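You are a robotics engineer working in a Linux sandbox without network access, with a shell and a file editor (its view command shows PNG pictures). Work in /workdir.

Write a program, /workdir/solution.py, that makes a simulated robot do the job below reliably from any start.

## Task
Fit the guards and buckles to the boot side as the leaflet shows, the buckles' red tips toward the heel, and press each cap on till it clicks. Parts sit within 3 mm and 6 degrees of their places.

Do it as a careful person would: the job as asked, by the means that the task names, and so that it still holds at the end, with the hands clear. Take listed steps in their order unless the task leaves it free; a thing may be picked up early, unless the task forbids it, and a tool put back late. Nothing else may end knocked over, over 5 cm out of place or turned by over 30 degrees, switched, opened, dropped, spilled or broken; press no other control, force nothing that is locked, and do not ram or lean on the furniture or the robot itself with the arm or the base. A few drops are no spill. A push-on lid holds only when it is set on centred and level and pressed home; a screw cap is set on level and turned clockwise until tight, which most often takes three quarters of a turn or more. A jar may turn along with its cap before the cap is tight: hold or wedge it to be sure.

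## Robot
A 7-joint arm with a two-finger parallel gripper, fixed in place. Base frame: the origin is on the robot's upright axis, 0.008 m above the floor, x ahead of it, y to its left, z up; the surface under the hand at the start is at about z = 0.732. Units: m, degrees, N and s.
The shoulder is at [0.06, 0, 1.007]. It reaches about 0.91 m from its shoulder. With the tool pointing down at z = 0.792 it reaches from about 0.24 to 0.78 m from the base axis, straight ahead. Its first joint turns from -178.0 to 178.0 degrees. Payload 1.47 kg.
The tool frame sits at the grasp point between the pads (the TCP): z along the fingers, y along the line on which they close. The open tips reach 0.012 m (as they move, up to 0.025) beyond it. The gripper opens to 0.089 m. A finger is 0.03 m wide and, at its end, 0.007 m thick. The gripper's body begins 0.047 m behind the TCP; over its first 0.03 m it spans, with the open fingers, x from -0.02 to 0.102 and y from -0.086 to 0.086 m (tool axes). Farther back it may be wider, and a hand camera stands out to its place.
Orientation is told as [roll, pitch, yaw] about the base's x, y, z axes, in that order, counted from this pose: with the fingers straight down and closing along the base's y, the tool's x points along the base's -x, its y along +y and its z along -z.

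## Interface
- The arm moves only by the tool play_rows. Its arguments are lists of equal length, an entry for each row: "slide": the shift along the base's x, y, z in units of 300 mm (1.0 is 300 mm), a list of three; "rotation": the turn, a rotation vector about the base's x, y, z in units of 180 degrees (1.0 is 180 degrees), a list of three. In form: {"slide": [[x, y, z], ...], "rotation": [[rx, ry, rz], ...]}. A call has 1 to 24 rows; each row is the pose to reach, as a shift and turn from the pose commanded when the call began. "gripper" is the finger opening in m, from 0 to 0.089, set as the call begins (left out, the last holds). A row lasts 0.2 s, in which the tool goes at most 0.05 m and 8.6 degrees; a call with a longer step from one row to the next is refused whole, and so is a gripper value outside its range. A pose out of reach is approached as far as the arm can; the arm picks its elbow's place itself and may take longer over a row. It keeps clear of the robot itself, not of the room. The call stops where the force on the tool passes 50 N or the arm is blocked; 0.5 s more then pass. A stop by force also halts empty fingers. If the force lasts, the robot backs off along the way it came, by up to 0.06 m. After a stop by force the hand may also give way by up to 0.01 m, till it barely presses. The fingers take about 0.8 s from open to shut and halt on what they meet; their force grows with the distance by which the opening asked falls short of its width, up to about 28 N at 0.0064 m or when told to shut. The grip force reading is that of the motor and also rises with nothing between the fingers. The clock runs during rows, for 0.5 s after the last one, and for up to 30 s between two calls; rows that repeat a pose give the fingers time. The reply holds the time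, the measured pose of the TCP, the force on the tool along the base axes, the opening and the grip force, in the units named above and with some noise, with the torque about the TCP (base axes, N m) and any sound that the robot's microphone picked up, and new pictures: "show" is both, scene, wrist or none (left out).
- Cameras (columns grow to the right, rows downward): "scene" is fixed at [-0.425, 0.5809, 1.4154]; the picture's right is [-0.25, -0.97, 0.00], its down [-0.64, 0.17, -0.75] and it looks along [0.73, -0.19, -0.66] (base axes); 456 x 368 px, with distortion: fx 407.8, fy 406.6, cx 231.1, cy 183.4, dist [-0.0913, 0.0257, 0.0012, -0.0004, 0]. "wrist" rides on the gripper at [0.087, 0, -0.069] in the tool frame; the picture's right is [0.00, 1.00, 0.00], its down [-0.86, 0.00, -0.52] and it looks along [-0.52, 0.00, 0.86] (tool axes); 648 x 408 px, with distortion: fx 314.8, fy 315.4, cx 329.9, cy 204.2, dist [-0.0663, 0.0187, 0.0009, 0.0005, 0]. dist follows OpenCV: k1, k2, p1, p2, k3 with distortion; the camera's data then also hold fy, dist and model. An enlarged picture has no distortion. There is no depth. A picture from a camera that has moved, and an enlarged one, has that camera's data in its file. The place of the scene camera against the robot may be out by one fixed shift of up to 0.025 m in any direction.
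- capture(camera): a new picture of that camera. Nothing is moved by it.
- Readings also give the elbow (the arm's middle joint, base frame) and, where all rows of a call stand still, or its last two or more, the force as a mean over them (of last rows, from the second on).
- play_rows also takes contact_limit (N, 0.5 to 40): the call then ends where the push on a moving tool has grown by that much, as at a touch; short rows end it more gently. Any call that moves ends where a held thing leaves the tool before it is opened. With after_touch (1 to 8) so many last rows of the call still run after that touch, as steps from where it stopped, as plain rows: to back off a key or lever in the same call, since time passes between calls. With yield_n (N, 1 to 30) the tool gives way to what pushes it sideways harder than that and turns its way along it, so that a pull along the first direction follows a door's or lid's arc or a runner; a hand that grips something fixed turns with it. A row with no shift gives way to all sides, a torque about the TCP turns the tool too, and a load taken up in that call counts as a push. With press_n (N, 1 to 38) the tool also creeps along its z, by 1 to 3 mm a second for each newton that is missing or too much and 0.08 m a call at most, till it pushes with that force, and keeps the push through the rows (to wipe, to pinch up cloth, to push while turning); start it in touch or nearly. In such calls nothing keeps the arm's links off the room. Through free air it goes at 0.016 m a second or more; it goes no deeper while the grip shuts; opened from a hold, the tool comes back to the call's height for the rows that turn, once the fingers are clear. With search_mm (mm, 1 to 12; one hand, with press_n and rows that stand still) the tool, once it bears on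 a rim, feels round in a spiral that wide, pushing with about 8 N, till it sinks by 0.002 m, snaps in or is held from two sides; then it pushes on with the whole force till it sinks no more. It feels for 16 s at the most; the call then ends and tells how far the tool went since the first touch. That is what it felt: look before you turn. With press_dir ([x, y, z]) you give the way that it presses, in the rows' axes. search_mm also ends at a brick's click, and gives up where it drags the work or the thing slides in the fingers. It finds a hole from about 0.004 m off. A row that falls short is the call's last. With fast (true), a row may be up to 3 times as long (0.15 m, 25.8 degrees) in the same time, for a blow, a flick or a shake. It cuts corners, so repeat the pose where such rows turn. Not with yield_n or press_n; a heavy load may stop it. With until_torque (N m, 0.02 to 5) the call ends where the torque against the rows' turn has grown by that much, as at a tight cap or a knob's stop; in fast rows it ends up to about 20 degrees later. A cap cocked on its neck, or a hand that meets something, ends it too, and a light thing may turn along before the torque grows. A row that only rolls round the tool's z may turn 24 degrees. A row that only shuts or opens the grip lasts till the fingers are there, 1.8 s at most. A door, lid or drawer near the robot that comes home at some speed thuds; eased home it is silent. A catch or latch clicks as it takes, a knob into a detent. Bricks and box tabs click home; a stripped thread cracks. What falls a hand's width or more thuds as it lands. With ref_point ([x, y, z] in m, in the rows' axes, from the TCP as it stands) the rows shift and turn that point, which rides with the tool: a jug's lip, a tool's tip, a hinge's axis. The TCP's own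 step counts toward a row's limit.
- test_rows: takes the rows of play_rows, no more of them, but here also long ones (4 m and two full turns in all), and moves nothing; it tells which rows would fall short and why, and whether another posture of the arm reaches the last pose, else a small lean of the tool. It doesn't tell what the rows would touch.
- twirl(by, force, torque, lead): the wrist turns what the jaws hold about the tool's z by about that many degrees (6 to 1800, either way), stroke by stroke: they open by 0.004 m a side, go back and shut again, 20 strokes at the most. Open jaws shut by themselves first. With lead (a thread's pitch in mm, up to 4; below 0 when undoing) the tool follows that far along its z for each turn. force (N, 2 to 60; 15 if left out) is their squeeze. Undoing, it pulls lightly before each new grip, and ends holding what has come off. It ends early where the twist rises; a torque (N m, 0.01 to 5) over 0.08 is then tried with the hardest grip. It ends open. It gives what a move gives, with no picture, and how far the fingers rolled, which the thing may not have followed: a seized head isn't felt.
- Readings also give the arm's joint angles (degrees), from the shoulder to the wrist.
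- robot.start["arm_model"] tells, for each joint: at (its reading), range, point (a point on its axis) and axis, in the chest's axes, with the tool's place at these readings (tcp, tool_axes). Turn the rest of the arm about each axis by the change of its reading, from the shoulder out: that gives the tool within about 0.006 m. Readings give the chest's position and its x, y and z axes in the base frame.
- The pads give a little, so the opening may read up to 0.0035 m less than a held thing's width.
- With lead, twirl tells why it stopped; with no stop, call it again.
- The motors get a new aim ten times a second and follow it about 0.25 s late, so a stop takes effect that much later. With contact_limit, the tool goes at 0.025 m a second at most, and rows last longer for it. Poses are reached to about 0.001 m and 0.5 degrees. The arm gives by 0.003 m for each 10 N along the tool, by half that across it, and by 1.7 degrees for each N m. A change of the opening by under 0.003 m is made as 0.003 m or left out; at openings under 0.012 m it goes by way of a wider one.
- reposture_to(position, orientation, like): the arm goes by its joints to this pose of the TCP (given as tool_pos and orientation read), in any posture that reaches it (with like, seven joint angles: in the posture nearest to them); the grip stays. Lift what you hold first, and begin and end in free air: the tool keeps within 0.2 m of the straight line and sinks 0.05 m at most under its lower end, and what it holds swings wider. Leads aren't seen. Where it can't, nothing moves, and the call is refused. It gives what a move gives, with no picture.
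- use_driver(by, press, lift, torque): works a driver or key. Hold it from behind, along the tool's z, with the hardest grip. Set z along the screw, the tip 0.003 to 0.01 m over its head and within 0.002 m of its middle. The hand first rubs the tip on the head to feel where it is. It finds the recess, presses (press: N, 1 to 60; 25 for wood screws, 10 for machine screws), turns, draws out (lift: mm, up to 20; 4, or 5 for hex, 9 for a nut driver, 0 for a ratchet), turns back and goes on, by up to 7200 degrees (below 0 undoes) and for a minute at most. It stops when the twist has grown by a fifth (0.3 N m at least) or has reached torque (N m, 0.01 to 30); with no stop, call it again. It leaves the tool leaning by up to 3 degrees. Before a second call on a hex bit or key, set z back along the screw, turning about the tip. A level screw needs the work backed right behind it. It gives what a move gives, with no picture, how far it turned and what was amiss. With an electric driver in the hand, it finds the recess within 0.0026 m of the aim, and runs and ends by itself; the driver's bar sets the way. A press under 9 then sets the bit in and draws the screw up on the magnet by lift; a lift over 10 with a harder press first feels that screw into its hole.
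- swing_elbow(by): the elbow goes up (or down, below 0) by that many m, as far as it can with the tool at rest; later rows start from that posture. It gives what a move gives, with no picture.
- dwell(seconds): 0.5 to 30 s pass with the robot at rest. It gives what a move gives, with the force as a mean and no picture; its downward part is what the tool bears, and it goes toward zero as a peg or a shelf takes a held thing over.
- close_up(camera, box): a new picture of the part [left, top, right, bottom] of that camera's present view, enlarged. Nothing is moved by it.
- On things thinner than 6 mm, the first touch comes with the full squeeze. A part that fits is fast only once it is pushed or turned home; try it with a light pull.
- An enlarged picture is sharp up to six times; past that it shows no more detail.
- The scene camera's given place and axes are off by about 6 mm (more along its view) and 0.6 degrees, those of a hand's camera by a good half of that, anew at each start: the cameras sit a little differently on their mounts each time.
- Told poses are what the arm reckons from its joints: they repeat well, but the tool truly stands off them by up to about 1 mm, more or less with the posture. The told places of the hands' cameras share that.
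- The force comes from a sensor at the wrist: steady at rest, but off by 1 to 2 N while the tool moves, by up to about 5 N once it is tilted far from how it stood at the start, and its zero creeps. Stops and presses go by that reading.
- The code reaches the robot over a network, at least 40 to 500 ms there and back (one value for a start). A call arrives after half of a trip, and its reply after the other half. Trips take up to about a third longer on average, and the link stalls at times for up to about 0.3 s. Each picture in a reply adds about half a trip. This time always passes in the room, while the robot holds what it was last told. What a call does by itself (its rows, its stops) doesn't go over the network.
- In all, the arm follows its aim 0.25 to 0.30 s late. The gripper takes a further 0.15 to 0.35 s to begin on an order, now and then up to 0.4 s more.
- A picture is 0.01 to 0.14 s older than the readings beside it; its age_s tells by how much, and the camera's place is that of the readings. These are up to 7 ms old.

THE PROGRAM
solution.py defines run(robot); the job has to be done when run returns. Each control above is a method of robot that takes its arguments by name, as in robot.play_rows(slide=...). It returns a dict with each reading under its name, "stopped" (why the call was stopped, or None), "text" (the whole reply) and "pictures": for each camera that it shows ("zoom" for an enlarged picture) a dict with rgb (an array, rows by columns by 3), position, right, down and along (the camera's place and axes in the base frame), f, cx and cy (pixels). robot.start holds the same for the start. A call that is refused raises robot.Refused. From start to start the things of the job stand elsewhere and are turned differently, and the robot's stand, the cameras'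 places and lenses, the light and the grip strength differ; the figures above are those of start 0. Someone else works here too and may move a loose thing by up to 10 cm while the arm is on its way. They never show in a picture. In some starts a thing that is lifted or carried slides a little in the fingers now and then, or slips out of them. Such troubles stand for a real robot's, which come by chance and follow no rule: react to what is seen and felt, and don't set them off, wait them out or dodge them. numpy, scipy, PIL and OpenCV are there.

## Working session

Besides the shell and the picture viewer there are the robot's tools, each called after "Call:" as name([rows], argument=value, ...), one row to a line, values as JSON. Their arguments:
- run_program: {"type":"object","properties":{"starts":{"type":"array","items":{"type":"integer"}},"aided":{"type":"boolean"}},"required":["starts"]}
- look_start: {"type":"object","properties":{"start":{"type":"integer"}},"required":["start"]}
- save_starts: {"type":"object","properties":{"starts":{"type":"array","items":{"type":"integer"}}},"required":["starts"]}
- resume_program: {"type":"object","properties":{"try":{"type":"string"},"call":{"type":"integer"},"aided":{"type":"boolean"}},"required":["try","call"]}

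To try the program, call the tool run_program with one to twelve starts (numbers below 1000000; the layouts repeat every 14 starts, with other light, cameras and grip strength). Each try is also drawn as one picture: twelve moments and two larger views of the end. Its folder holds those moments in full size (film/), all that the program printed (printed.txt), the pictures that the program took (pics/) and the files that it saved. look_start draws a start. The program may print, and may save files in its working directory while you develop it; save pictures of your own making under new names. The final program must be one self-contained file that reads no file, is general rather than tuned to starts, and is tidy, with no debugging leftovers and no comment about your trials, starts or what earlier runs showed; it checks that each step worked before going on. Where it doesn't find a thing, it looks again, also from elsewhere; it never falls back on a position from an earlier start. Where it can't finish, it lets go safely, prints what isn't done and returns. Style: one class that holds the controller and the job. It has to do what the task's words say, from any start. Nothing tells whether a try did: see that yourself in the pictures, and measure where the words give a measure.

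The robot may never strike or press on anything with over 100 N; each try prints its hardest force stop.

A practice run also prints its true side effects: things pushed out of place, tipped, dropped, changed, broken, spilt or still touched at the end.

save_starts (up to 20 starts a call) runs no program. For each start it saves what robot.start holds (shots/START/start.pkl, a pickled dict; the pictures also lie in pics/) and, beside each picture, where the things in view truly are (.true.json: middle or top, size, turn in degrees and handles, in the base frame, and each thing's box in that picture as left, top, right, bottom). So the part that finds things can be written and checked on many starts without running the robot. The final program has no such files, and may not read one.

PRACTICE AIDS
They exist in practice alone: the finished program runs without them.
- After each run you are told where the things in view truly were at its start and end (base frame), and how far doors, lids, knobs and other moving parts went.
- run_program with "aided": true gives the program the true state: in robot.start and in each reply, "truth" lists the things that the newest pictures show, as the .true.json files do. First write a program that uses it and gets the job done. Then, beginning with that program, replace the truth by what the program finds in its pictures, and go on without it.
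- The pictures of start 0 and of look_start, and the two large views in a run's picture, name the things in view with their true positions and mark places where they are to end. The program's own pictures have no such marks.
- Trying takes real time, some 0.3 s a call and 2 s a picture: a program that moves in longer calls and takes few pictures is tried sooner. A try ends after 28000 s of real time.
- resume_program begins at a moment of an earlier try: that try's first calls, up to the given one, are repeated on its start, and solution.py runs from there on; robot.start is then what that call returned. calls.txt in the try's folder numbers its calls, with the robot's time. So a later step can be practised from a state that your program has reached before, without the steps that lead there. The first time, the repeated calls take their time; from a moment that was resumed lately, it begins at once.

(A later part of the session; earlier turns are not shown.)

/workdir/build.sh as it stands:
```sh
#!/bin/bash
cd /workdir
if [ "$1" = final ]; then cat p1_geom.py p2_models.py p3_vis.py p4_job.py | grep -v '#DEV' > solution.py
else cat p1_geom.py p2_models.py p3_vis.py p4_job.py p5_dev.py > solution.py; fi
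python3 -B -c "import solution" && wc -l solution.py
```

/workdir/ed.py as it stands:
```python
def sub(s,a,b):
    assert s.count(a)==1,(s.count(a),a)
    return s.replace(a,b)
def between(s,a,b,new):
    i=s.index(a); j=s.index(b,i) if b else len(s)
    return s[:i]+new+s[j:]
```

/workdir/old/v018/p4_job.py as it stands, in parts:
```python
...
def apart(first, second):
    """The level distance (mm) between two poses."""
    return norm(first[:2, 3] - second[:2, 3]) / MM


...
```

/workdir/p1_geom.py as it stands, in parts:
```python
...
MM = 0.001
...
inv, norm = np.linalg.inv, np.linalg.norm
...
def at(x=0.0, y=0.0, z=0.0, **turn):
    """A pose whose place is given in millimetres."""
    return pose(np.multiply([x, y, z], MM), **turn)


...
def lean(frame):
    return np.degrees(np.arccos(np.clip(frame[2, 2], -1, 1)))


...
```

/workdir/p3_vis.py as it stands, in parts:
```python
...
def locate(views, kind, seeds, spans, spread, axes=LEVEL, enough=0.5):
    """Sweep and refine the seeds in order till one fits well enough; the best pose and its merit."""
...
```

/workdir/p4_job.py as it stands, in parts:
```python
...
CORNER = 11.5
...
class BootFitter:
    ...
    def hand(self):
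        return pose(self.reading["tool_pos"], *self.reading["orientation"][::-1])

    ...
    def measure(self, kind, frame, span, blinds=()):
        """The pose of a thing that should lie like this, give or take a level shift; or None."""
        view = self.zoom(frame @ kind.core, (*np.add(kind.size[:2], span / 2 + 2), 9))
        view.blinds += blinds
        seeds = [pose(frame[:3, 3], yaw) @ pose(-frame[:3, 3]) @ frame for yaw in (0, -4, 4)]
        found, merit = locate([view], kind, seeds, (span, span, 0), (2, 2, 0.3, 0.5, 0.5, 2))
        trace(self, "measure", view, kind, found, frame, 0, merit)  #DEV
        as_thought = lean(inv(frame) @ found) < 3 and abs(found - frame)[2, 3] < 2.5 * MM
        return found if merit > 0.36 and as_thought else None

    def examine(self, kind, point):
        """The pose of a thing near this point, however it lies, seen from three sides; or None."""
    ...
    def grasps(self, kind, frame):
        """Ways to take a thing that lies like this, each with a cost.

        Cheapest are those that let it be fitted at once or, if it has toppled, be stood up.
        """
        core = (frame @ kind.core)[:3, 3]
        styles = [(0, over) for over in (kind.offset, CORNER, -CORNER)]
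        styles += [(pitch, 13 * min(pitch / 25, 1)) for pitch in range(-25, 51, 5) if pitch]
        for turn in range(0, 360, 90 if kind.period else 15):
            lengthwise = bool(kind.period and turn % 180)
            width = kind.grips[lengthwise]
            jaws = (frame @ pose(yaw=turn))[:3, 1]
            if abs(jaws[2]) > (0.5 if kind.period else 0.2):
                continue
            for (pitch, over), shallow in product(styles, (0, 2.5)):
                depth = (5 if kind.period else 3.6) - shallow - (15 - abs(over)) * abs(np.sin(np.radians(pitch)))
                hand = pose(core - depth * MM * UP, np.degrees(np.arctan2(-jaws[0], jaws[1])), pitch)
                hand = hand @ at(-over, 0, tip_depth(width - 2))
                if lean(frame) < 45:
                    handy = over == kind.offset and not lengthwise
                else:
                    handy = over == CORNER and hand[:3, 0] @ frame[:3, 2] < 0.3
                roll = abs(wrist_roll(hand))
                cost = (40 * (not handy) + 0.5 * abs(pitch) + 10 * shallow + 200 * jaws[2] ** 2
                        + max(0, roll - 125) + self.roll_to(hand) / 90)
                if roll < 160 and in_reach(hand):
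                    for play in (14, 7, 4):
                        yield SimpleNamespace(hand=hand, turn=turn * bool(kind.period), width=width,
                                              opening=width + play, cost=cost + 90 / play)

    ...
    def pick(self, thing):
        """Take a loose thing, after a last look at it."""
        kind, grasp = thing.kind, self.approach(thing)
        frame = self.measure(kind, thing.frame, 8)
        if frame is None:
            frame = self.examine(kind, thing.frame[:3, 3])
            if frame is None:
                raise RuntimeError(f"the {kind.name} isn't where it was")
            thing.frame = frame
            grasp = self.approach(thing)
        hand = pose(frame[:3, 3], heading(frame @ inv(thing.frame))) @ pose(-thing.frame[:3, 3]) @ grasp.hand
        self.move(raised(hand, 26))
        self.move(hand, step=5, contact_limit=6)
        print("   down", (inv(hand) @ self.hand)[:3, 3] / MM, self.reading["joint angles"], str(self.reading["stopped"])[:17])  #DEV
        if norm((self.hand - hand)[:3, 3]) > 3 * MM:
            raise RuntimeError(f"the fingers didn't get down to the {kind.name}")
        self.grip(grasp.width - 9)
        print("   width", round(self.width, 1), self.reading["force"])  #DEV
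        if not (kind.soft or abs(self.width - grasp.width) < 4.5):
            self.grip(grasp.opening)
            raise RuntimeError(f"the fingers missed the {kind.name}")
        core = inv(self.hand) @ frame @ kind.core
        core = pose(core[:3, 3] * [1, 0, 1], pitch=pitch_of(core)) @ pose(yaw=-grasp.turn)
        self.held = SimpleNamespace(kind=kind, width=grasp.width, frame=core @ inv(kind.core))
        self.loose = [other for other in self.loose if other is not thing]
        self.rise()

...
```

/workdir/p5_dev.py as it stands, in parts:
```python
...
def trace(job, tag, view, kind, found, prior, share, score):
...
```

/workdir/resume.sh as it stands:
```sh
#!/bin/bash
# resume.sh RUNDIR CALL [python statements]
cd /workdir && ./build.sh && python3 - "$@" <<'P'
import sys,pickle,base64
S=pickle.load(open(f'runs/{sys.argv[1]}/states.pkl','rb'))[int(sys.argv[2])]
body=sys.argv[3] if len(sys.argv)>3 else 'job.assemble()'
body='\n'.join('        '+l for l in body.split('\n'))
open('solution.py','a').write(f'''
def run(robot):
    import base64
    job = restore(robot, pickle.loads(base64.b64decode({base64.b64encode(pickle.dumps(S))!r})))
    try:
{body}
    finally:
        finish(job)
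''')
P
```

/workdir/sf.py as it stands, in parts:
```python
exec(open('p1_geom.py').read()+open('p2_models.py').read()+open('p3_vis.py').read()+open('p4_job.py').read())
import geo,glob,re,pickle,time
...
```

```bash
cd /workdir && python3 - <<'E'
from ed import *
t=open('p4_job.py').read()
t=sub(t,'''        found, merit = locate([view], kind, seeds, (span, span, 0), (2, 2, 0.3, 0.5, 0.5, 2))
        trace(self, "measure", view, kind, found, frame, 0, merit)  #DEV
        as_thought = lean(inv(frame) @ found) < 3 and abs(found - frame)[2, 3] < 2.5 * MM
        return found if merit > 0.36 and as_thought else None
''','''        slack = (span, span, 0), (2, 2, 0.3, 0.5, 0.5, 2)
        found, merit = locate([view], kind, seeds, *slack)
        flipped = locate([view], kind, [frame @ at(z=9.5, roll=180)], *slack)[1] if kind.snaps else 0
        trace(self, "measure", view, kind, found, frame, flipped, merit)  #DEV
        as_thought = lean(inv(frame) @ found) < 3 and abs(found - frame)[2, 3] < 2.5 * MM
        return found if merit > max(0.36, flipped) and as_thought else None
''')
t=sub(t,'''        styles = [(0, over) for over in (kind.offset, CORNER, -CORNER)]
''','''        styles = [(0, kind.offset), (0, CORNER), (0, -CORNER), (-20, 0)]
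''')
t=sub(t,'''                depth = (5 if kind.period else 3.6) - shallow - (15 - abs(over)) * abs(np.sin(np.radians(pitch)))
''','''                sine = np.sin(np.radians(pitch))
                depth = (5 if kind.period else 3.6) - shallow - 15 * abs(sine) + over * sine
''')
t=sub(t,'''                else:
                    handy = over == CORNER and hand[:3, 0] @ frame[:3, 2] < 0.3
''','''                elif lean(frame) < 135:
                    handy = over == CORNER and hand[:3, 0] @ frame[:3, 2] < 0.3
                else:
                    handy = (pitch, over) == (-20, 0)
''')
t=sub(t,'''        if frame is None:
            frame = self.examine(kind, thing.frame[:3, 3])''','''        if frame is None or apart(frame, thing.frame) > 3:
            frame = self.examine(kind, (thing.frame if frame is None else frame)[:3, 3])''')
open('p4_job.py','w').write(t)
E
./resume.sh 023_start0 90 'job.aim = job.hand
job.survey()
job.seats=job.seats[:14]
job.assemble()'; grep -n "^41[0-9] \|^ *9[0-1] " runs/023_start0/calls.txt; head -3 runs/023_start0/calls.txt
```

```text
1187 solution.py
90:90 131.2 s play_rows
91:91 134.1 s reposture_to
410:410 663.4 s close_up
411:411 663.9 s close_up
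412:412 666.8 s play_rows
413:413 667.1 s capture
414:414 667.5 s close_up
415:415 671.1 s play_rows
416:416 671.4 s close_up
417:417 674.2 s play_rows
418:418 674.5 s close_up
419:419 675.7 s play_rows
1 1.5 s play_rows
2 6.5 s play_rows
3 6.8 s capture
```

Call:
resume_program(try="023_start0", call=414)

```text
start 0: the program ran to its end; ended at 723 s after 36 calls; force stops 0; side effects: none; picture: runs/024_start0/film.png
truly, at the start (base frame, m): blue heel guard middle [0.04, 0.52, 0.739], turned -53.0 degrees; white toe slider middle [0.246, 0.7, 0.739], turned 112.0 degrees; lever buckle middle [0.118, 0.567, 0.739], turned -120.0 degrees; lever buckle middle [0.042, 0.699, 0.739], turned -154.0 degrees; lever buckle middle [0.186, 0.644, 0.739], turned -31.0 degrees; yellow ankle pad middle [0.664, 0.393, 0.736], turned -121.0 degrees; grey ankle disc middle [0.547, 0.366, 0.737], turned -57.0 degrees; brass rivet cap middle [0.455, 0.215, 0.741], turned -58.0 degrees; brass rivet cap middle [0.478, 0.179, 0.741], turned -58.0 degrees; brass rivet cap middle [0.501, 0.142, 0.741], turned -58.0 degrees; brass rivet cap middle [0.524, 0.106, 0.741], turned -58.0 degrees; brass rivet cap middle [0.491, 0.238, 0.741], turned -58.0 degrees; brass rivet cap middle [0.514, 0.202, 0.741], turned -58.0 degrees; brass rivet cap middle [0.537, 0.165, 0.741], turned -58.0 degrees; brass rivet cap middle [0.56, 0.129, 0.741], turned -58.0 degrees; brass rivet cap middle [0.527, 0.261, 0.741], turned -58.0 degrees
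truly, at the end (base frame, m): blue heel guard middle [0.168, 0.42, 0.757], turned -40.0 degrees; white toe slider middle [0.295, 0.31, 0.757], turned 139.0 degrees; lever buckle middle [0.338, 0.575, 0.757], turned -41.0 degrees; lever buckle middle [0.276, 0.503, 0.757], turned -40.0 degrees; lever buckle middle [0.307, 0.538, 0.757], turned -41.0 degrees; grey ankle disc middle [0.547, 0.366, 0.737], turned -57.0 degrees; brass rivet cap middle [0.266, 0.334, 0.759], turned 47.0 degrees; brass rivet cap middle [0.188, 0.402, 0.759], turned -151.0 degrees; brass rivet cap middle [0.286, 0.557, 0.759], turned 65.0 degrees; brass rivet cap middle [0.255, 0.52, 0.759], turned 30.0 degrees; brass rivet cap middle [0.322, 0.287, 0.759], turned 136.0 degrees; brass rivet cap middle [0.317, 0.593, 0.759], turned 167.0 degrees; brass rivet cap middle [0.328, 0.52, 0.76], turned 171.0 degrees; brass rivet cap middle [0.147, 0.437, 0.759], turned -178.0 degrees; brass rivet cap middle [0.359, 0.557, 0.759], turned 138.0 degrees; red ankle cap middle [0.573, 0.188, 0.741], turned -58.0 degrees
```

```bash
cd /workdir && cat > lg.sh <<'E'
#!/bin/bash
# lg.sh RUN from to : condensed log
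grep -v "sight\|board boot\|width" runs/$1/log.txt | awk '/examine/{if(++e%3!=0)next}1' | sed 's/  */ /g; s/\] \[[^]]*\] \(share\|score\)/] \1/; s/stopped in row/row/; s/ n [0-9]*$//' | sed -n "${2:-1},${3:-\$}p" | cut -c1-130
E
chmod +x lg.sh; ./lg.sh 024_start0; ./resume.sh 018_start8 85 'job.aim = job.hand
job.survey()
job.seats=job.seats[:1]
job.assemble()'
```

```text
 [0] c4 measure yellow ankle pad: at [360.5 237.9 -18.2] 0 lean 0 d [ 0.5 0.6 -0.2] score 0.96
 [1] c5 measure brass cap: at [439.8 -71.7 -14.1] 0 lean 0 d [ 0.4 1.4 -0.1] share 0.42 score 0.69
 [2] c6 measure brass cap: at [452.6 -30.6 -14. ] 0 lean 0 d [ 0.2 -0. -0. ] share 0.41 score 0.70
 [3] c7 measure red cap: at [424.2 23.2 -13.5] 0 lean 0 d [0.1 0.6 0.5] share 0.36 score 0.69
 [4] c8 measure grey ankle disc: at [360. 236.9 -18.4] 0 lean 2 d [ 0.1 0.8 -0.4] score 0.29
 [5] c9 measure grey ankle disc: at [289. 141. -17.9] 0 lean 0 d [0.8 1. 0.1] score 0.54
survey 670.7 5 []
== call 9 seat 13 brass cap 670.7
 [6] c11 measure buckle: at [-6.1 69.6 0.8] 0 lean 0 d [-0.1 0.6 0.8] score 0.60
pick brass cap 678.3 [-90. 0. -0.] [ 8. 0. -21.39] 27.0 6.8
 [7] c13 measure brass cap: at [439.6 -72. -13.6] -1 lean 0 d [-0.2 -0.2 0.4] share 0.39 score 0.82
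 down [-0.1 0.28 -0.12] [39.4, 24.6, -25.7, 125.2, 18.8, 34.0, -48.8] None
 [8] c19 held brass cap: at [-33. 69.7 35.1] 0 lean 0 d [ 1.1 0.6 -0.5] score 0.56
 in [0.07 0.34 3.74] [-0.9, -0.6, 0.8] [71.8, 30.7, -1.5, 106.8, 0.8, 42.6, -69.5] row 8: the force on the tool 
 search [1.46 0.43 0.72] [-1.0, 0.2, 1.3] it sank and bears again, or is h
 [9] c24 held brass cap: at [-33.4 69.2 5.4] -1 lean 0 d [-1. -0.3 0.6] score 0.51
 seated [0.5 0.12 1.3 ]
 press [0.13 0.05 0.37] [-0.6, -0.8, 12.3] None None
 press [ 0.2 -0.03 0.27] [-2.2, -0.6, 17.8] None None
 press [ 0.04 -0.16 -0.73] [-1.4, -2.7, 22.4] None snap
 [10] c36 measure brass cap: at [-33.7 69. 4.5] 1 lean 0 d [ 0.3 -0. 0.5] share 0.34 score 0.82
DONE xxxxxxxxxxxxxx
1187 solution.py
```

Call:
resume_program(try="018_start8", call=85)

```text
start 8: the program ran to its end; ended at 214 s after 78 calls; force stops 0; side effects: none; picture: runs/025_start8/film.png
truly, at the start (base frame, m): blue heel guard middle [0.049, 0.749, 0.751], turned 135.0 degrees; white toe slider middle [0.061, 0.511, 0.751], turned -89.0 degrees; lever buckle middle [0.154, 0.596, 0.751], turned 168.0 degrees; lever buckle middle [0.216, 0.755, 0.751], turned -102.0 degrees; lever buckle middle [-0.002, 0.576, 0.751], turned 26.0 degrees; yellow ankle pad middle [0.591, 0.304, 0.748], turned -60.0 degrees; grey ankle disc middle [0.677, 0.231, 0.749], turned 158.0 degrees; brass rivet cap middle [0.425, 0.159, 0.753], turned -33.0 degrees; brass rivet cap middle [0.461, 0.136, 0.753], turned -33.0 degrees; brass rivet cap middle [0.497, 0.112, 0.753], turned -33.0 degrees; brass rivet cap middle [0.533, 0.089, 0.753], turned -33.0 degrees; brass rivet cap middle [0.449, 0.195, 0.753], turned -33.0 degrees; brass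 rivet cap middle [0.485, 0.172, 0.753], turned -33.0 degrees; brass rivet cap middle [0.521, 0.148, 0.753], turned -33.0 degrees; brass rivet cap middle [0.557, 0.125, 0.753], turned -33.0 degrees; brass rivet cap middle [0.472, 0.231, 0.753], turned -33.0 degrees
truly, at the end (base frame, m): blue heel guard middle [0.049, 0.749, 0.751], turned 135.0 degrees; white toe slider middle [0.301, 0.301, 0.769], turned -46.0 degrees; lever buckle middle [0.154, 0.596, 0.751], turned 168.0 degrees; lever buckle middle [-0.002, 0.576, 0.751], turned 26.0 degrees; yellow ankle pad middle [0.591, 0.304, 0.748], turned -60.0 degrees; grey ankle disc middle [0.677, 0.231, 0.749], turned 158.0 degrees; brass rivet cap middle [0.425, 0.159, 0.753], turned -33.0 degrees; brass rivet cap middle [0.461, 0.136, 0.753], turned -33.0 degrees; brass rivet cap middle [0.497, 0.112, 0.753], turned -33.0 degrees; brass rivet cap middle [0.533, 0.089, 0.753], turned -33.0 degrees; brass rivet cap middle [0.449, 0.195, 0.753], turned -33.0 degrees; brass rivet cap middle [0.485, 0.172, 0.753], turned -33.0 degrees; brass rivet cap middle [0.521, 0.148, 0.753], turned -33.0 degrees; brass rivet cap middle [0.557, 0.125, 0.753], turned -33.0 degrees; brass rivet cap middle [0.472, 0.231, 0.753], turned -33.0 degrees; brass rivet cap middle [0.508, 0.208, 0.753], turned -33.0 degrees
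```

```bash
cd /workdir && ./lg.sh 025_start8 14 60
```

```text
 [13] c17 measure grey ankle disc: at [445.4 154.7 -18. ] 0 lean 0 d [ 0.5 0.2 -0. ] score 0.73
 [14] c20 measure white toe slider: at [120.8 -70.8 0.9] 4 lean 6 d [-1. 0.5 0.9] score 0.47
 [15] c24 measure blue heel guard: at [-364.6 68.7 -18.6] 1 lean 0 d [-1.2 -0.1 -0.6] score 0.77
 [16] c25 measure buckle: at [-276.2 -89. -17.7] 71 lean 0 d [-0.6 0.8 0.2] score 0.59
 [17] c26 measure buckle: at [-251.4 192.1 -17.5] -57 lean 0 d [ 0.3 -1. 0.5] score 0.67
 [18] c27 measure buckle: at [-180.7 36.2 -17. ] -147 lean 0 d [0.4 0.3 1. ] score 0.74
 [19] c28 measure white toe slider: at [-101.1 -43.3 -2.9] 93 lean 0 d [1.1 1.1 0. ] score 0.04
 [20] c29 measure white toe slider: at [-172.9 40.4 -17.9] 32 lean 0 d [-2. 0.5 0. ] score 0.11
 [21] c30 measure white toe slider: at [-172.4 40.8 -17.9] 32 lean 0 d [-1.3 0.5 0.1] score 0.10
 [24] c36 examine white toe slider: at [118.9 -68.4 6.5] -177 lean 9 d [-2.9 2.9 -3.5] score 0.78
survey 117.1 18 []
== call 36 seat 0 white toe slider 117.1
pick white toe slider 117.1 [3. 0. 0.] [ -0. 0. -20.09] 36 9.0
 [25] c38 measure white toe slider: at [118.8 -68.2 6.5] -177 lean 9 d [ 0.1 -0.2 -0. ] score 0.82
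 down [ 0.33 -0.37 0.48] [62.5, 2.1, -9.3, 146.8, 0.8, 31.3, -85.0] None
 STOP 145.5 row 8: the held thing left the tool; the commanded pose is now the measured one 13.2 None [130.17 18.51 62.04]
the white toe slider slipped out of the fingers; looking again
 [26] c48 measure white toe slider: at [125.3 -9.6 0.8] 155 lean 1 d [ 0.2 -0.7 0.8] score 0.84
survey 152.3 1 []
== call 48 seat 0 white toe slider 152.3
pick white toe slider 152.3 [-25. 0. 0.] [ -0. -0. -20.09] 36 6.8
 [27] c50 measure white toe slider: at [127.8 -0.7 0.8] 158 lean 5 d [ 1.4 -9.1 -0.2] score 0.03
 [30] c56 examine white toe slider: at [132.6 -1.4 0.5] 119 lean 100 d [ 7.3 8.2 -6.5] score 0.04
the white toe slider isn't where it was; looking again
 [31] c62 measure white toe slider: at [50.1 -4.1 0.9] 156 lean 0 d [-0.1 -0.4 0.9] score 0.66
survey 194.3 1 []
== call 62 seat 0 white toe slider 194.3
pick white toe slider 194.3 [-24. 0. 0.] [ -0. 0. -20.09] 36 6.8
 [32] c64 measure white toe slider: at [50. -4. 1.] 156 lean 1 d [ 0.1 -0.1 0.1] score 0.90
 down [ 0.15 0.36 -0.2 ] [69.6, 15.2, -8.9, 130.2, 3.7, 34.9, -52.7] None
 [33] c70 held white toe slider: at [131.9 -65.2 32.4] 180 lean 0 d [ 0.3 -0.1 -0.4] score 0.82
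 in [-0.32 -0.5 0.8 ] [0.2, 0.2, 0.5] [61.8, 3.4, -10.5, 146.6, 1.4, 29.9, -84.2] row 14: the force on the tool
 [34] c74 held white toe slider: at [132.7 -64.4 0.8] 180 lean 0 d [-0.3 0.1 -0. ] score 0.75
 seated [-0.63 -0.41 0.76]
 [35] c78 measure white toe slider: at [132.8 -64.6 0.8] 0 lean 1 d [0.8 0.4 0.8] score 0.83
DONE x
```

```bash
cd /workdir && ./build.sh
```

```text
1187 solution.py
```

Call:
run_program(starts=[100,101,102,103,104,105,106,107,108,109,110,111])

```text
start 100: the program ran to its end; ended at 855 s after 530 calls; force stops 0; side effects: none; picture: runs/026_start100/film.png
truly, at the start (base frame, m): blue heel guard middle [0.124, 0.492, 0.751], turned 142.0 degrees; white toe slider middle [-0.073, 0.657, 0.751], turned -160.0 degrees; lever buckle middle [0.165, 0.546, 0.751], turned 129.0 degrees; lever buckle middle [0.053, 0.609, 0.751], turned -24.0 degrees; lever buckle middle [0.118, 0.68, 0.751], turned 1.0 degrees; yellow ankle pad middle [0.629, 0.373, 0.748], turned -68.0 degrees; grey ankle disc middle [0.657, 0.104, 0.749], turned 13.0 degrees; brass rivet cap middle [0.416, 0.093, 0.753], turned -69.0 degrees; brass rivet cap middle [0.432, 0.053, 0.753], turned -69.0 degrees; brass rivet cap middle [0.447, 0.013, 0.753], turned -69.0 degrees; brass rivet cap middle [0.463, -0.027, 0.753], turned -69.0 degrees; brass rivet cap middle [0.456, 0.109, 0.753], turned -69.0 degrees; brass rivet cap middle [0.472, 0.069, 0.753], turned -69.0 degrees; brass rivet cap middle [0.487, 0.029, 0.753], turned -69.0 degrees; brass rivet cap middle [0.503, -0.011, 0.753], turned -69.0 degrees; brass rivet cap middle [0.496, 0.125, 0.753], turned -69.0 degrees
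truly, at the end (base frame, m): blue heel guard middle [0.181, 0.367, 0.769], turned 130.0 degrees; white toe slider middle [0.287, 0.239, 0.769], turned 130.0 degrees; lever buckle middle [0.375, 0.493, 0.769], turned -50.0 degrees; lever buckle middle [0.338, 0.462, 0.769], turned -50.0 degrees; lever buckle middle [0.302, 0.431, 0.769], turned -50.0 degrees; yellow ankle pad middle [0.629, 0.373, 0.748], turned -68.0 degrees; grey ankle disc middle [0.657, 0.104, 0.749], turned 13.0 degrees; brass rivet cap middle [0.263, 0.267, 0.771], turned 65.0 degrees; brass rivet cap middle [0.198, 0.347, 0.771], turned -163.0 degrees; brass rivet cap middle [0.32, 0.483, 0.771], turned 82.0 degrees; brass rivet cap middle [0.283, 0.452, 0.771], turned -8.0 degrees; brass rivet cap middle [0.311, 0.21, 0.771], turned 127.0 degrees; brass rivet cap middle [0.357, 0.514, 0.771], turned 156.0 degrees; brass rivet cap middle [0.356, 0.44, 0.771], turned 157.0 degrees; brass rivet cap middle [0.426, 0.344, 0.764], turned 172.0 degrees; brass rivet cap middle [0.163, 0.388, 0.771], turned 156.0 degrees

start 101: the program ran to its end; ended at 1050 s after 660 calls; force stops 0; side effects: none; picture: runs/026_start101/film.png
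truly, at the start (base frame, m): blue heel guard middle [0.473, 0.35, 0.755], turned 176.0 degrees; white toe slider middle [0.563, 0.525, 0.755], turned -48.0 degrees; lever buckle middle [0.343, 0.215, 0.756], turned 94.0 degrees; lever buckle middle [0.318, 0.412, 0.756], turned 130.0 degrees; lever buckle middle [0.438, 0.49, 0.756], turned -66.0 degrees; yellow ankle pad middle [0.725, -0.193, 0.752], turned 17.0 degrees; grey ankle disc middle [0.851, -0.26, 0.753], turned 3.0 degrees; brass rivet cap middle [0.553, -0.197, 0.758], turned -84.0 degrees; brass rivet cap middle [0.557, -0.239, 0.758], turned -84.0 degrees; brass rivet cap middle [0.561, -0.282, 0.758], turned -84.0 degrees; brass rivet cap middle [0.565, -0.325, 0.758], turned -84.0 degrees; brass rivet cap middle [0.596, -0.192, 0.758], turned -84.0 degrees; brass rivet cap middle [0.6, -0.235, 0.758], turned -84.0 degrees; brass rivet cap middle [0.604, -0.278, 0.758], turned -84.0 degrees; brass rivet cap middle [0.608, -0.321, 0.758], turned -84.0 degrees; brass rivet cap middle [0.638, -0.188, 0.758], turned -84.0 degrees
truly, at the end (base frame, m): blue heel guard middle [0.424, 0.144, 0.773], turned 104.0 degrees; white toe slider middle [0.464, -0.019, 0.773], turned -75.0 degrees; lever buckle middle [0.652, 0.173, 0.774], turned -76.0 degrees; lever buckle middle [0.606, 0.16, 0.774], turned -76.0 degrees; lever buckle middle [0.56, 0.149, 0.774], turned -76.0 degrees; grey ankle disc middle [0.494, 0.126, 0.779], turned 108.0 degrees; brass rivet cap middle [0.455, 0.017, 0.775], turned 37.0 degrees; brass rivet cap middle [0.43, 0.117, 0.775], turned -97.0 degrees; brass rivet cap middle [0.599, 0.188, 0.775], turned 95.0 degrees; brass rivet cap middle [0.552, 0.176, 0.775], turned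 -40.0 degrees; brass rivet cap middle [0.645, 0.2, 0.775], turned 137.0 degrees; brass rivet cap middle [0.613, 0.134, 0.775], turned 126.0 degrees; brass rivet cap middle [0.566, 0.122, 0.775], turned 65.0 degrees; brass rivet cap middle [0.416, 0.17, 0.775], turned 139.0 degrees; brass rivet cap middle [0.659, 0.146, 0.775], turned -11.0 degrees; red ankle cap middle [0.494, 0.126, 0.79], turned 8.0 degrees

start 102: the program ran to its end; ended at 892 s after 552 calls; force stops 0; side effects: none; picture: runs/026_start102/film.png
truly, at the start (base frame, m): blue heel guard middle [0.065, 0.556, 0.75], turned 83.0 degrees; white toe slider middle [0.406, 0.694, 0.75], turned 106.0 degrees; lever buckle middle [0.168, 0.499, 0.751], turned 53.0 degrees; lever buckle middle [0.109, 0.634, 0.751], turned 124.0 degrees; lever buckle middle [0.088, 0.435, 0.751], turned -84.0 degrees; yellow ankle pad middle [0.619, 0.188, 0.747], turned -163.0 degrees; grey ankle disc middle [0.77, 0.134, 0.748], turned -64.0 degrees; brass rivet cap middle [0.47, 0.083, 0.752], turned -62.0 degrees; brass rivet cap middle [0.49, 0.045, 0.752], turned -62.0 degrees; brass rivet cap middle [0.51, 0.007, 0.752], turned -62.0 degrees; brass rivet cap middle [0.531, -0.031, 0.752], turned -62.0 degrees; brass rivet cap middle [0.508, 0.103, 0.752], turned -62.0 degrees; brass rivet cap middle [0.528, 0.065, 0.752], turned -62.0 degrees; brass rivet cap middle [0.548, 0.027, 0.752], turned -62.0 degrees; brass rivet cap middle [0.569, -0.011, 0.752], turned -62.0 degrees; brass rivet cap middle [0.545, 0.123, 0.752], turned -62.0 degrees
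truly, at the end (base frame, m): blue heel guard middle [0.204, 0.359, 0.768], turned 128.0 degrees; white toe slider middle [0.305, 0.227, 0.768], turned 128.0 degrees; lever buckle middle [0.403, 0.477, 0.769], turned -52.0 degrees; lever buckle middle [0.327, 0.418, 0.769], turned -52.0 degrees; lever buckle middle [0.365, 0.447, 0.769], turned -52.0 degrees; yellow ankle pad middle [0.276, 0.37, 0.765], turned -131.0 degrees; grey ankle disc middle [0.275, 0.371, 0.774], turned 162.0 degrees; brass rivet cap middle [0.282, 0.256, 0.77], turned 28.0 degrees; brass rivet cap middle [0.22, 0.338, 0.77], turned -167.0 degrees; brass rivet cap middle [0.347, 0.469, 0.77], turned 58.0 degrees; brass rivet cap middle [0.309, 0.44, 0.77], turned 45.0 degrees; brass rivet cap middle [0.328, 0.197, 0.77], turned 134.0 degrees; brass rivet cap middle [0.385, 0.499, 0.77], turned 162.0 degrees; brass rivet cap middle [0.382, 0.425, 0.77], turned 149.0 degrees; brass rivet cap middle [0.344, 0.395, 0.77], turned 88.0 degrees; brass rivet cap middle [0.187, 0.381, 0.77], turned 162.0 degrees

start 103: the program ran to its end; ended at 780 s after 493 calls; force stops 0; side effects: none; picture: runs/026_start103/film.png
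truly, at the start (base frame, m): blue heel guard middle [0.553, 0.26, 0.737], turned -115.0 degrees; white toe slider middle [0.65, 0.386, 0.737], turned 87.0 degrees; lever buckle middle [0.599, 0.175, 0.738], turned 86.0 degrees; lever buckle middle [0.498, 0.187, 0.738], turned -33.0 degrees; lever buckle middle [0.359, 0.214, 0.738], turned -104.0 degrees; yellow ankle pad middle [0.637, -0.304, 0.734], turned 61.0 degrees; grey ankle disc middle [0.5, -0.369, 0.735], turned -21.0 degrees; brass rivet cap middle [0.335, -0.275, 0.739], turned -123.0 degrees; brass rivet cap middle [0.312, -0.311, 0.739], turned -123.0 degrees; brass rivet cap middle [0.289, -0.347, 0.739], turned -123.0 degrees; brass rivet cap middle [0.265, -0.383, 0.739], turned -123.0 degrees; brass rivet cap middle [0.371, -0.298, 0.739], turned -123.0 degrees; brass rivet cap middle [0.348, -0.334, 0.739], turned -123.0 degrees; brass rivet cap middle [0.325, -0.37, 0.739], turned -123.0 degrees; brass rivet cap middle [0.302, -0.407, 0.739], turned -123.0 degrees; brass rivet cap middle [0.408, -0.321, 0.739], turned -123.0 degrees
truly, at the end (base frame, m): blue heel guard middle [0.382, 0.085, 0.755], turned -103.0 degrees; white toe slider middle [0.342, -0.078, 0.755], turned 76.0 degrees; lever buckle middle [0.505, 0.026, 0.756], turned -103.0 degrees; lever buckle middle [0.598, 0.003, 0.756], turned -103.0 degrees; lever buckle middle [0.551, 0.015, 0.756], turned -103.0 degrees; grey ankle disc middle [0.435, 0.036, 0.761], turned 24.0 degrees; brass rivet cap middle [0.351, -0.042, 0.757], turned -93.0 degrees; brass rivet cap middle [0.375, 0.058, 0.757], turned 116.0 degrees; brass rivet cap middle [0.558, 0.042, 0.757], turned 72.0 degrees; brass rivet cap middle [0.511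, 0.053, 0.757], turned -63.0 degrees; brass rivet cap middle [0.604, 0.031, 0.757], turned 104.0 degrees; brass rivet cap middle [0.545, -0.013, 0.757], turned 104.0 degrees; brass rivet cap middle [0.498, -0.002, 0.757], turned 118.0 degrees; brass rivet cap middle [0.388, 0.111, 0.757], turned 118.0 degrees; brass rivet cap middle [0.591, -0.024, 0.757], turned -46.0 degrees; red ankle cap middle [0.436, 0.036, 0.772], turned -18.0 degrees

start 104: the program ran to its end; ended at 915 s after 619 calls; force stops 0; side effects: none; picture: runs/026_start104/film.png
truly, at the start (base frame, m): blue heel guard middle [0.097, 0.533, 0.753], turned -149.0 degrees; white toe slider middle [0.246, 0.716, 0.753], turned -47.0 degrees; lever buckle middle [0.215, 0.43, 0.753], turned 85.0 degrees; lever buckle middle [0.064, 0.608, 0.753], turned -14.0 degrees; lever buckle middle [0.279, 0.568, 0.753], turned 8.0 degrees; yellow ankle pad middle [0.758, -0.013, 0.75], turned -19.0 degrees; grey ankle disc middle [0.593, 0.197, 0.751], turned -86.0 degrees; brass rivet cap middle [0.414, 0.036, 0.755], turned -47.0 degrees; brass rivet cap middle [0.443, 0.005, 0.755], turned -47.0 degrees; brass rivet cap middle [0.473, -0.026, 0.755], turned -47.0 degrees; brass rivet cap middle [0.502, -0.057, 0.755], turned -47.0 degrees; brass rivet cap middle [0.445, 0.066, 0.755], turned -47.0 degrees; brass rivet cap middle [0.475, 0.035, 0.755], turned -47.0 degrees; brass rivet cap middle [0.504, 0.003, 0.755], turned -47.0 degrees; brass rivet cap middle [0.534, -0.028, 0.755], turned -47.0 degrees; brass rivet cap middle [0.476, 0.095, 0.755], turned -47.0 degrees
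truly, at the end (base frame, m): blue heel guard middle [0.259, 0.319, 0.771], turned 127.0 degrees; white toe slider middle [0.357, 0.184, 0.771], turned -53.0 degrees; lever buckle middle [0.459, 0.433, 0.771], turned -53.0 degrees; lever buckle middle [0.382, 0.375, 0.771], turned -53.0 degrees; lever buckle middle [0.42, 0.404, 0.771], turned -53.0 degrees; grey ankle disc middle [0.33, 0.329, 0.777], turned -56.0 degrees; brass rivet cap middle [0.242, 0.34, 0.773], turned 61.0 degrees; brass rivet cap middle [0.475, 0.41, 0.773], turned -167.0 degrees; brass rivet cap middle [0.437, 0.381, 0.773], turned -167.0 degrees; brass rivet cap middle [0.399, 0.352, 0.773], turned 132.0 degrees; brass rivet cap middle [0.442, 0.455, 0.773], turned 179.0 degrees; brass rivet cap middle [0.403, 0.426, 0.773], turned -167.0 degrees; brass rivet cap middle [0.365, 0.397, 0.773], turned 28.0 degrees; brass rivet cap middle [0.335, 0.214, 0.773], turned -132.0 degrees; brass rivet cap middle [0.274, 0.297, 0.773], turned -44.0 degrees; red ankle cap middle [0.33, 0.329, 0.787], turned 48.0 degrees

start 105: the program ran to its end; ended at 886 s after 494 calls; force stops 0; side effects: none; picture: runs/026_start105/film.png
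truly, at the start (base frame, m): blue heel guard middle [0.123, 0.552, 0.739], turned 168.0 degrees; white toe slider middle [0.18, 0.442, 0.739], turned 117.0 degrees; lever buckle middle [0.289, 0.612, 0.739], turned -98.0 degrees; lever buckle middle [0.205, 0.688, 0.739], turned -59.0 degrees; lever buckle middle [0.318, 0.497, 0.739], turned -83.0 degrees; yellow ankle pad middle [0.689, 0.284, 0.736], turned -35.0 degrees; grey ankle disc middle [0.874, 0.239, 0.737], turned -79.0 degrees; brass rivet cap middle [0.55, 0.105, 0.741], turned -63.0 degrees; brass rivet cap middle [0.569, 0.067, 0.741], turned -63.0 degrees; brass rivet cap middle [0.588, 0.029, 0.741], turned -63.0 degrees; brass rivet cap middle [0.607, -0.01, 0.741], turned -63.0 degrees; brass rivet cap middle [0.588, 0.125, 0.741], turned -63.0 degrees; brass rivet cap middle [0.607, 0.086, 0.741], turned -63.0 degrees; brass rivet cap middle [0.627, 0.048, 0.741], turned -63.0 degrees; brass rivet cap middle [0.646, 0.009, 0.741], turned -63.0 degrees; brass rivet cap middle [0.627, 0.144, 0.741], turned -63.0 degrees
truly, at the end (base frame, m): blue heel guard middle [0.328, 0.331, 0.757], turned 134.0 degrees; white toe slider middle [0.443, 0.21, 0.757], turned 134.0 degrees; lever buckle middle [0.479, 0.436, 0.757], turned -46.0 degrees; lever buckle middle [0.445, 0.402, 0.757], turned -46.0 degrees; lever buckle middle [0.514, 0.468, 0.757], turned -46.0 degrees; yellow ankle pad middle [0.399, 0.35, 0.754], turned -19.0 degrees; grey ankle disc middle [0.398, 0.35, 0.763], turned 11.0 degrees; brass rivet cap middle [0.417, 0.236, 0.759], turned -50.0 degrees; brass rivet cap middle [0.347, 0.312, 0.759], turned 161.0 degrees; brass rivet cap middle [0.46, 0.455, 0.759], turned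 131.0 degrees; brass rivet cap middle [0.425, 0.422, 0.759], turned -20.0 degrees; brass rivet cap middle [0.494, 0.489, 0.759], turned -34.0 degrees; brass rivet cap middle [0.498, 0.415, 0.759], turned 163.0 degrees; brass rivet cap middle [0.464, 0.382, 0.759], turned 161.0 degrees; brass rivet cap middle [0.309, 0.351, 0.759], turned 176.0 degrees; brass rivet cap middle [0.533, 0.448, 0.759], turned 133.0 degrees

start 106: the program ran to its end; ended at 842 s after 588 calls; force stops 0; side effects: none; picture: runs/026_start106/film.png
truly, at the start (base frame, m): blue heel guard middle [0.049, 0.749, 0.749], turned 135.0 degrees; white toe slider middle [0.061, 0.511, 0.749], turned -89.0 degrees; lever buckle middle [0.154, 0.596, 0.749], turned 168.0 degrees; lever buckle middle [0.216, 0.755, 0.749], turned -102.0 degrees; lever buckle middle [-0.002, 0.576, 0.749], turned 26.0 degrees; yellow ankle pad middle [0.591, 0.304, 0.746], turned -60.0 degrees; grey ankle disc middle [0.677, 0.231, 0.747], turned 158.0 degrees; brass rivet cap middle [0.425, 0.159, 0.751], turned -33.0 degrees; brass rivet cap middle [0.461, 0.136, 0.751], turned -33.0 degrees; brass rivet cap middle [0.497, 0.112, 0.751], turned -33.0 degrees; brass rivet cap middle [0.533, 0.089, 0.751], turned -33.0 degrees; brass rivet cap middle [0.449, 0.195, 0.751], turned -33.0 degrees; brass rivet cap middle [0.485, 0.172, 0.751], turned -33.0 degrees; brass rivet cap middle [0.521, 0.148, 0.751], turned -33.0 degrees; brass rivet cap middle [0.557, 0.125, 0.751], turned -33.0 degrees; brass rivet cap middle [0.472, 0.231, 0.751], turned -33.0 degrees
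truly, at the end (base frame, m): blue heel guard middle [0.184, 0.421, 0.767], turned -46.0 degrees; white toe slider middle [0.3, 0.301, 0.767], turned -46.0 degrees; lever buckle middle [0.368, 0.561, 0.767], turned -45.0 degrees; lever buckle middle [0.3, 0.494, 0.767], turned -45.0 degrees; lever buckle middle [0.334, 0.527, 0.767], turned -46.0 degrees; yellow ankle pad middle [0.254, 0.441, 0.764], turned -33.0 degrees; grey ankle disc middle [0.254, 0.441, 0.773], turned -157.0 degrees; brass rivet cap middle [0.165, 0.44, 0.768], turned 71.0 degrees; brass rivet cap middle [0.388, 0.541, 0.768], turned -167.0 degrees; brass rivet cap middle [0.353, 0.507, 0.768], turned -168.0 degrees; brass rivet cap middle [0.319, 0.474, 0.768], turned 102.0 degrees; brass rivet cap middle [0.327, 0.275, 0.768], turned 131.0 degrees; brass rivet cap middle [0.348, 0.581, 0.768], turned 12.0 degrees; brass rivet cap middle [0.314, 0.547, 0.768], turned -168.0 degrees; brass rivet cap middle [0.28, 0.514, 0.768], turned -3.0 degrees; brass rivet cap middle [0.275, 0.328, 0.768], turned 131.0 degrees

start 107: the program ran to its end; ended at 1129 s after 662 calls; force stops 0; side effects: none; picture: runs/026_start107/film.png
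truly, at the start (base frame, m): blue heel guard middle [0.113, 0.529, 0.739], turned -159.0 degrees; white toe slider middle [0.244, 0.609, 0.739], turned -172.0 degrees; lever buckle middle [0.416, 0.655, 0.739], turned 16.0 degrees; lever buckle middle [0.237, 0.486, 0.739], turned -53.0 degrees; lever buckle middle [0.17, 0.424, 0.739], turned 139.0 degrees; yellow ankle pad middle [0.616, 0.151, 0.736], turned -121.0 degrees; grey ankle disc middle [0.711, 0.035, 0.737], turned 128.0 degrees; brass rivet cap middle [0.467, 0.001, 0.741], turned -54.0 degrees; brass rivet cap middle [0.492, -0.034, 0.741], turned -54.0 degrees; brass rivet cap middle [0.517, -0.068, 0.741], turned -54.0 degrees; brass rivet cap middle [0.542, -0.103, 0.741], turned -54.0 degrees; brass rivet cap middle [0.502, 0.026, 0.741], turned -54.0 degrees; brass rivet cap middle [0.527, -0.008, 0.741], turned -54.0 degrees; brass rivet cap middle [0.552, -0.043, 0.741], turned -54.0 degrees; brass rivet cap middle [0.577, -0.078, 0.741], turned -54.0 degrees; brass rivet cap middle [0.536, 0.052, 0.741], turned -54.0 degrees
truly, at the end (base frame, m): blue heel guard middle [0.272, 0.299, 0.757], turned 128.0 degrees; white toe slider middle [0.375, 0.167, 0.757], turned 129.0 degrees; lever buckle middle [0.394, 0.358, 0.757], turned -52.0 degrees; lever buckle middle [0.47, 0.418, 0.757], turned -52.0 degrees; lever buckle middle [0.432, 0.388, 0.757], turned -51.0 degrees; yellow ankle pad middle [0.616, 0.151, 0.736], turned -121.0 degrees; grey ankle disc middle [0.711, 0.035, 0.737], turned 128.0 degrees; brass rivet cap middle [0.255, 0.32, 0.759], turned 65.0 degrees; brass rivet cap middle [0.487, 0.396, 0.759], turned -164.0 degrees; brass rivet cap middle [0.449, 0.366,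 0.759], turned -163.0 degrees; brass rivet cap middle [0.509, 0.264, 0.752], turned -29.0 degrees; brass rivet cap middle [0.398, 0.138, 0.759], turned 140.0 degrees; brass rivet cap middle [0.452, 0.44, 0.759], turned -9.0 degrees; brass rivet cap middle [0.415, 0.41, 0.759], turned 169.0 degrees; brass rivet cap middle [0.377, 0.38, 0.759], turned -10.0 degrees; brass rivet cap middle [0.352, 0.196, 0.759], turned 144.0 degrees

start 108: the program ran to its end; ended at 1197 s after 774 calls; force stops 0; side effects: none; picture: runs/026_start108/film.png
truly, at the start (base frame, m): blue heel guard middle [0.365, 0.317, 0.746], turned -81.0 degrees; white toe slider middle [0.513, 0.326, 0.746], turned -35.0 degrees; lever buckle middle [0.477, 0.45, 0.747], turned 0.0 degrees; lever buckle middle [0.369, 0.448, 0.747], turned 80.0 degrees; lever buckle middle [0.528, 0.538, 0.747], turned -4.0 degrees; yellow ankle pad middle [0.53, -0.097, 0.743], turned 131.0 degrees; grey ankle disc middle [0.683, -0.226, 0.744], turned 52.0 degrees; brass rivet cap middle [0.339, -0.119, 0.748], turned -88.0 degrees; brass rivet cap middle [0.34, -0.162, 0.748], turned -88.0 degrees; brass rivet cap middle [0.342, -0.205, 0.748], turned -88.0 degrees; brass rivet cap middle [0.343, -0.248, 0.748], turned -88.0 degrees; brass rivet cap middle [0.382, -0.117, 0.748], turned -88.0 degrees; brass rivet cap middle [0.383, -0.16, 0.748], turned -88.0 degrees; brass rivet cap middle [0.385, -0.203, 0.748], turned -88.0 degrees; brass rivet cap middle [0.386, -0.246, 0.748], turned -88.0 degrees; brass rivet cap middle [0.424, -0.115, 0.748], turned -88.0 degrees
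truly, at the end (base frame, m): blue heel guard middle [0.332, 0.193, 0.764], turned -84.0 degrees; white toe slider middle [0.347, 0.027, 0.764], turned -84.0 degrees; lever buckle middle [0.515, 0.182, 0.765], turned -85.0 degrees; lever buckle middle [0.563, 0.188, 0.765], turned -84.0 degrees; lever buckle middle [0.468, 0.178, 0.765], turned -84.0 degrees; yellow ankle pad middle [0.53, -0.097, 0.743], turned 131.0 degrees; grey ankle disc middle [0.683, -0.226, 0.744], turned 52.0 degrees; brass rivet cap middle [0.329, 0.22, 0.766], turned 92.0 degrees; brass rivet cap middle [0.565, 0.159, 0.766], turned 136.0 degrees; brass rivet cap middle [0.518, 0.155, 0.766], turned 154.0 degrees; brass rivet cap middle [0.513, 0.036, 0.759], turned 67.0 degrees; brass rivet cap middle [0.351, -0.01, 0.766], turned -134.0 degrees; brass rivet cap middle [0.56, 0.215, 0.766], turned 137.0 degrees; brass rivet cap middle [0.512, 0.21, 0.766], turned 151.0 degrees; brass rivet cap middle [0.464, 0.206, 0.766], turned 92.0 degrees; brass rivet cap middle [0.344, 0.064, 0.766], turned -111.0 degrees

start 109: the program ran to its end; ended at 1178 s after 631 calls; force stops 0; side effects: none; picture: runs/026_start109/film.png
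truly, at the start (base frame, m): blue heel guard middle [0.358, 0.345, 0.744], turned 172.0 degrees; white toe slider middle [0.504, 0.179, 0.744], turned 172.0 degrees; lever buckle middle [0.469, 0.302, 0.745], turned -179.0 degrees; lever buckle middle [0.477, 0.41, 0.745], turned 169.0 degrees; lever buckle middle [0.574, 0.33, 0.745], turned -166.0 degrees; yellow ankle pad middle [0.574, -0.464, 0.741], turned -87.0 degrees; grey ankle disc middle [0.349, -0.495, 0.742], turned -134.0 degrees; brass rivet cap middle [0.428, -0.244, 0.747], turned -97.0 degrees; brass rivet cap middle [0.423, -0.287, 0.747], turned -97.0 degrees; brass rivet cap middle [0.471, -0.249, 0.747], turned -97.0 degrees; brass rivet cap middle [0.465, -0.292, 0.747], turned -97.0 degrees; brass rivet cap middle [0.513, -0.255, 0.747], turned -97.0 degrees; brass rivet cap middle [0.508, -0.297, 0.747], turned -97.0 degrees; red ankle cap middle [0.503, -0.34, 0.747], turned -97.0 degrees
truly, at the end (base frame, m): blue heel guard middle [0.35, 0.058, 0.762], turned 93.0 degrees; white toe slider middle [0.359, -0.108, 0.762], turned 94.0 degrees; lever buckle middle [0.58, 0.043, 0.763], turned -86.0 degrees; lever buckle middle [0.484, 0.037, 0.763], turned -87.0 degrees; lever buckle middle [0.532, 0.04, 0.763], turned -86.0 degrees; yellow ankle pad middle [0.574, -0.464, 0.741], turned -87.0 degrees; grey ankle disc middle [0.349, -0.495, 0.742], turned -134.0 degrees; brass rivet cap middle [0.357, -0.071, 0.764], turned 83.0 degrees; brass rivet cap middle [0.352, 0.032, 0.764], turned 127.0 degrees; brass rivet cap middle [0.531, 0.068, 0.764], turned 84.0 degrees; brass rivet cap middle [0.483, 0.066, 0.764], turned -53.0 degrees; brass rivet cap middle [0.361, -0.145,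 0.764], turned 98.0 degrees; brass rivet cap middle [0.579, 0.071, 0.764], turned 127.0 degrees; brass rivet cap middle [0.534, 0.013, 0.764], turned 115.0 degrees; brass rivet cap middle [0.348, 0.086, 0.764], turned 142.0 degrees; brass rivet cap middle [0.582, 0.015, 0.764], turned -23.0 degrees

start 110: the program ran to its end; ended at 1021 s after 605 calls; force stops 0; side effects: none; picture: runs/026_start110/film.png
truly, at the start (base frame, m): blue heel guard middle [0.141, 0.499, 0.745], turned -110.0 degrees; white toe slider middle [0.155, 0.69, 0.745], turned 106.0 degrees; lever buckle middle [0.022, 0.481, 0.745], turned 57.0 degrees; lever buckle middle [0.259, 0.582, 0.745], turned 6.0 degrees; lever buckle middle [0.061, 0.586, 0.745], turned 84.0 degrees; yellow ankle pad middle [0.727, 0.226, 0.742], turned -173.0 degrees; grey ankle disc middle [0.701, 0.341, 0.743], turned 146.0 degrees; brass rivet cap middle [0.49, 0.115, 0.747], turned -14.0 degrees; brass rivet cap middle [0.532, 0.105, 0.747], turned -14.0 degrees; brass rivet cap middle [0.573, 0.095, 0.747], turned -14.0 degrees; brass rivet cap middle [0.615, 0.085, 0.747], turned -14.0 degrees; brass rivet cap middle [0.5, 0.157, 0.747], turned -14.0 degrees; brass rivet cap middle [0.542, 0.147, 0.747], turned -14.0 degrees; brass rivet cap middle [0.584, 0.137, 0.747], turned -14.0 degrees; brass rivet cap middle [0.625, 0.126, 0.747], turned -14.0 degrees; brass rivet cap middle [0.51, 0.199, 0.747], turned -14.0 degrees
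truly, at the end (base frame, m): blue heel guard middle [0.204, 0.351, 0.763], turned -42.0 degrees; white toe slider middle [0.327, 0.239, 0.763], turned 138.0 degrees; lever buckle middle [0.346, 0.467, 0.763], turned -42.0 degrees; lever buckle middle [0.378, 0.502, 0.763], turned -42.0 degrees; lever buckle middle [0.314, 0.431, 0.763], turned -42.0 degrees; yellow ankle pad middle [0.272, 0.376, 0.76], turned -128.0 degrees; grey ankle disc middle [0.272, 0.376, 0.769], turned 12.0 degrees; brass rivet cap middle [0.224, 0.333, 0.764], turned -138.0 degrees; brass rivet cap middle [0.399, 0.484, 0.764], turned -151.0 degrees; brass rivet cap middle [0.367, 0.448, 0.764], turned -150.0 degrees; brass rivet cap middle [0.335, 0.412, 0.764], turned 60.0 degrees; brass rivet cap middle [0.355, 0.214, 0.764], turned -149.0 degrees; brass rivet cap middle [0.357, 0.521, 0.764], turned -149.0 degrees; brass rivet cap middle [0.325, 0.485, 0.764], turned -150.0 degrees; brass rivet cap middle [0.293, 0.45, 0.764], turned 0.0 degrees; brass rivet cap middle [0.3, 0.264, 0.764], turned 135.0 degrees

start 111: the program ran to its end; ended at 778 s after 541 calls; force stops 0; side effects: none; picture: runs/026_start111/film.png
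truly, at the start (base frame, m): blue heel guard middle [0.39, 0.582, 0.741], turned 167.0 degrees; white toe slider middle [0.617, 0.388, 0.741], turned 7.0 degrees; lever buckle middle [0.301, 0.416, 0.741], turned -16.0 degrees; lever buckle middle [0.489, 0.449, 0.741], turned 46.0 degrees; lever buckle middle [0.584, 0.557, 0.741], turned -16.0 degrees; yellow ankle pad middle [0.604, -0.149, 0.738], turned -153.0 degrees; grey ankle disc middle [0.782, -0.183, 0.739], turned -75.0 degrees; brass rivet cap middle [0.404, -0.142, 0.743], turned -111.0 degrees; brass rivet cap middle [0.389, -0.182, 0.743], turned -111.0 degrees; brass rivet cap middle [0.374, -0.222, 0.743], turned -111.0 degrees; brass rivet cap middle [0.358, -0.263, 0.743], turned -111.0 degrees; brass rivet cap middle [0.445, -0.157, 0.743], turned -111.0 degrees; brass rivet cap middle [0.429, -0.198, 0.743], turned -111.0 degrees; brass rivet cap middle [0.414, -0.238, 0.743], turned -111.0 degrees; brass rivet cap middle [0.398, -0.278, 0.743], turned -111.0 degrees; brass rivet cap middle [0.485, -0.173, 0.743], turned -111.0 degrees
truly, at the end (base frame, m): blue heel guard middle [0.334, 0.21, 0.759], turned 95.0 degrees; white toe slider middle [0.348, 0.044, 0.759], turned -85.0 degrees; lever buckle middle [0.564, 0.204, 0.759], turned -85.0 degrees; lever buckle middle [0.516, 0.199, 0.759], turned -84.0 degrees; lever buckle middle [0.468, 0.195, 0.759], turned -85.0 degrees; yellow ankle pad middle [0.604, -0.149, 0.738], turned -153.0 degrees; grey ankle disc middle [0.782, -0.183, 0.739], turned -75.0 degrees; brass rivet cap middle [0.344, 0.081, 0.761], turned 81.0 degrees; brass rivet cap middle [0.331, 0.237, 0.761], turned 83.0 degrees; brass rivet cap middle [0.513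, 0.226, 0.761], turned 85.0 degrees; brass rivet cap middle [0.466, 0.222, 0.761], turned -60.0 degrees; brass rivet cap middle [0.351, 0.007, 0.761], turned 102.0 degrees; brass rivet cap middle [0.561, 0.231, 0.761], turned 116.0 degrees; brass rivet cap middle [0.519, 0.171, 0.761], turned 115.0 degrees; brass rivet cap middle [0.517, 0.054, 0.754], turned 71.0 degrees; brass rivet cap middle [0.336, 0.183, 0.761], turned -80.0 degrees
```

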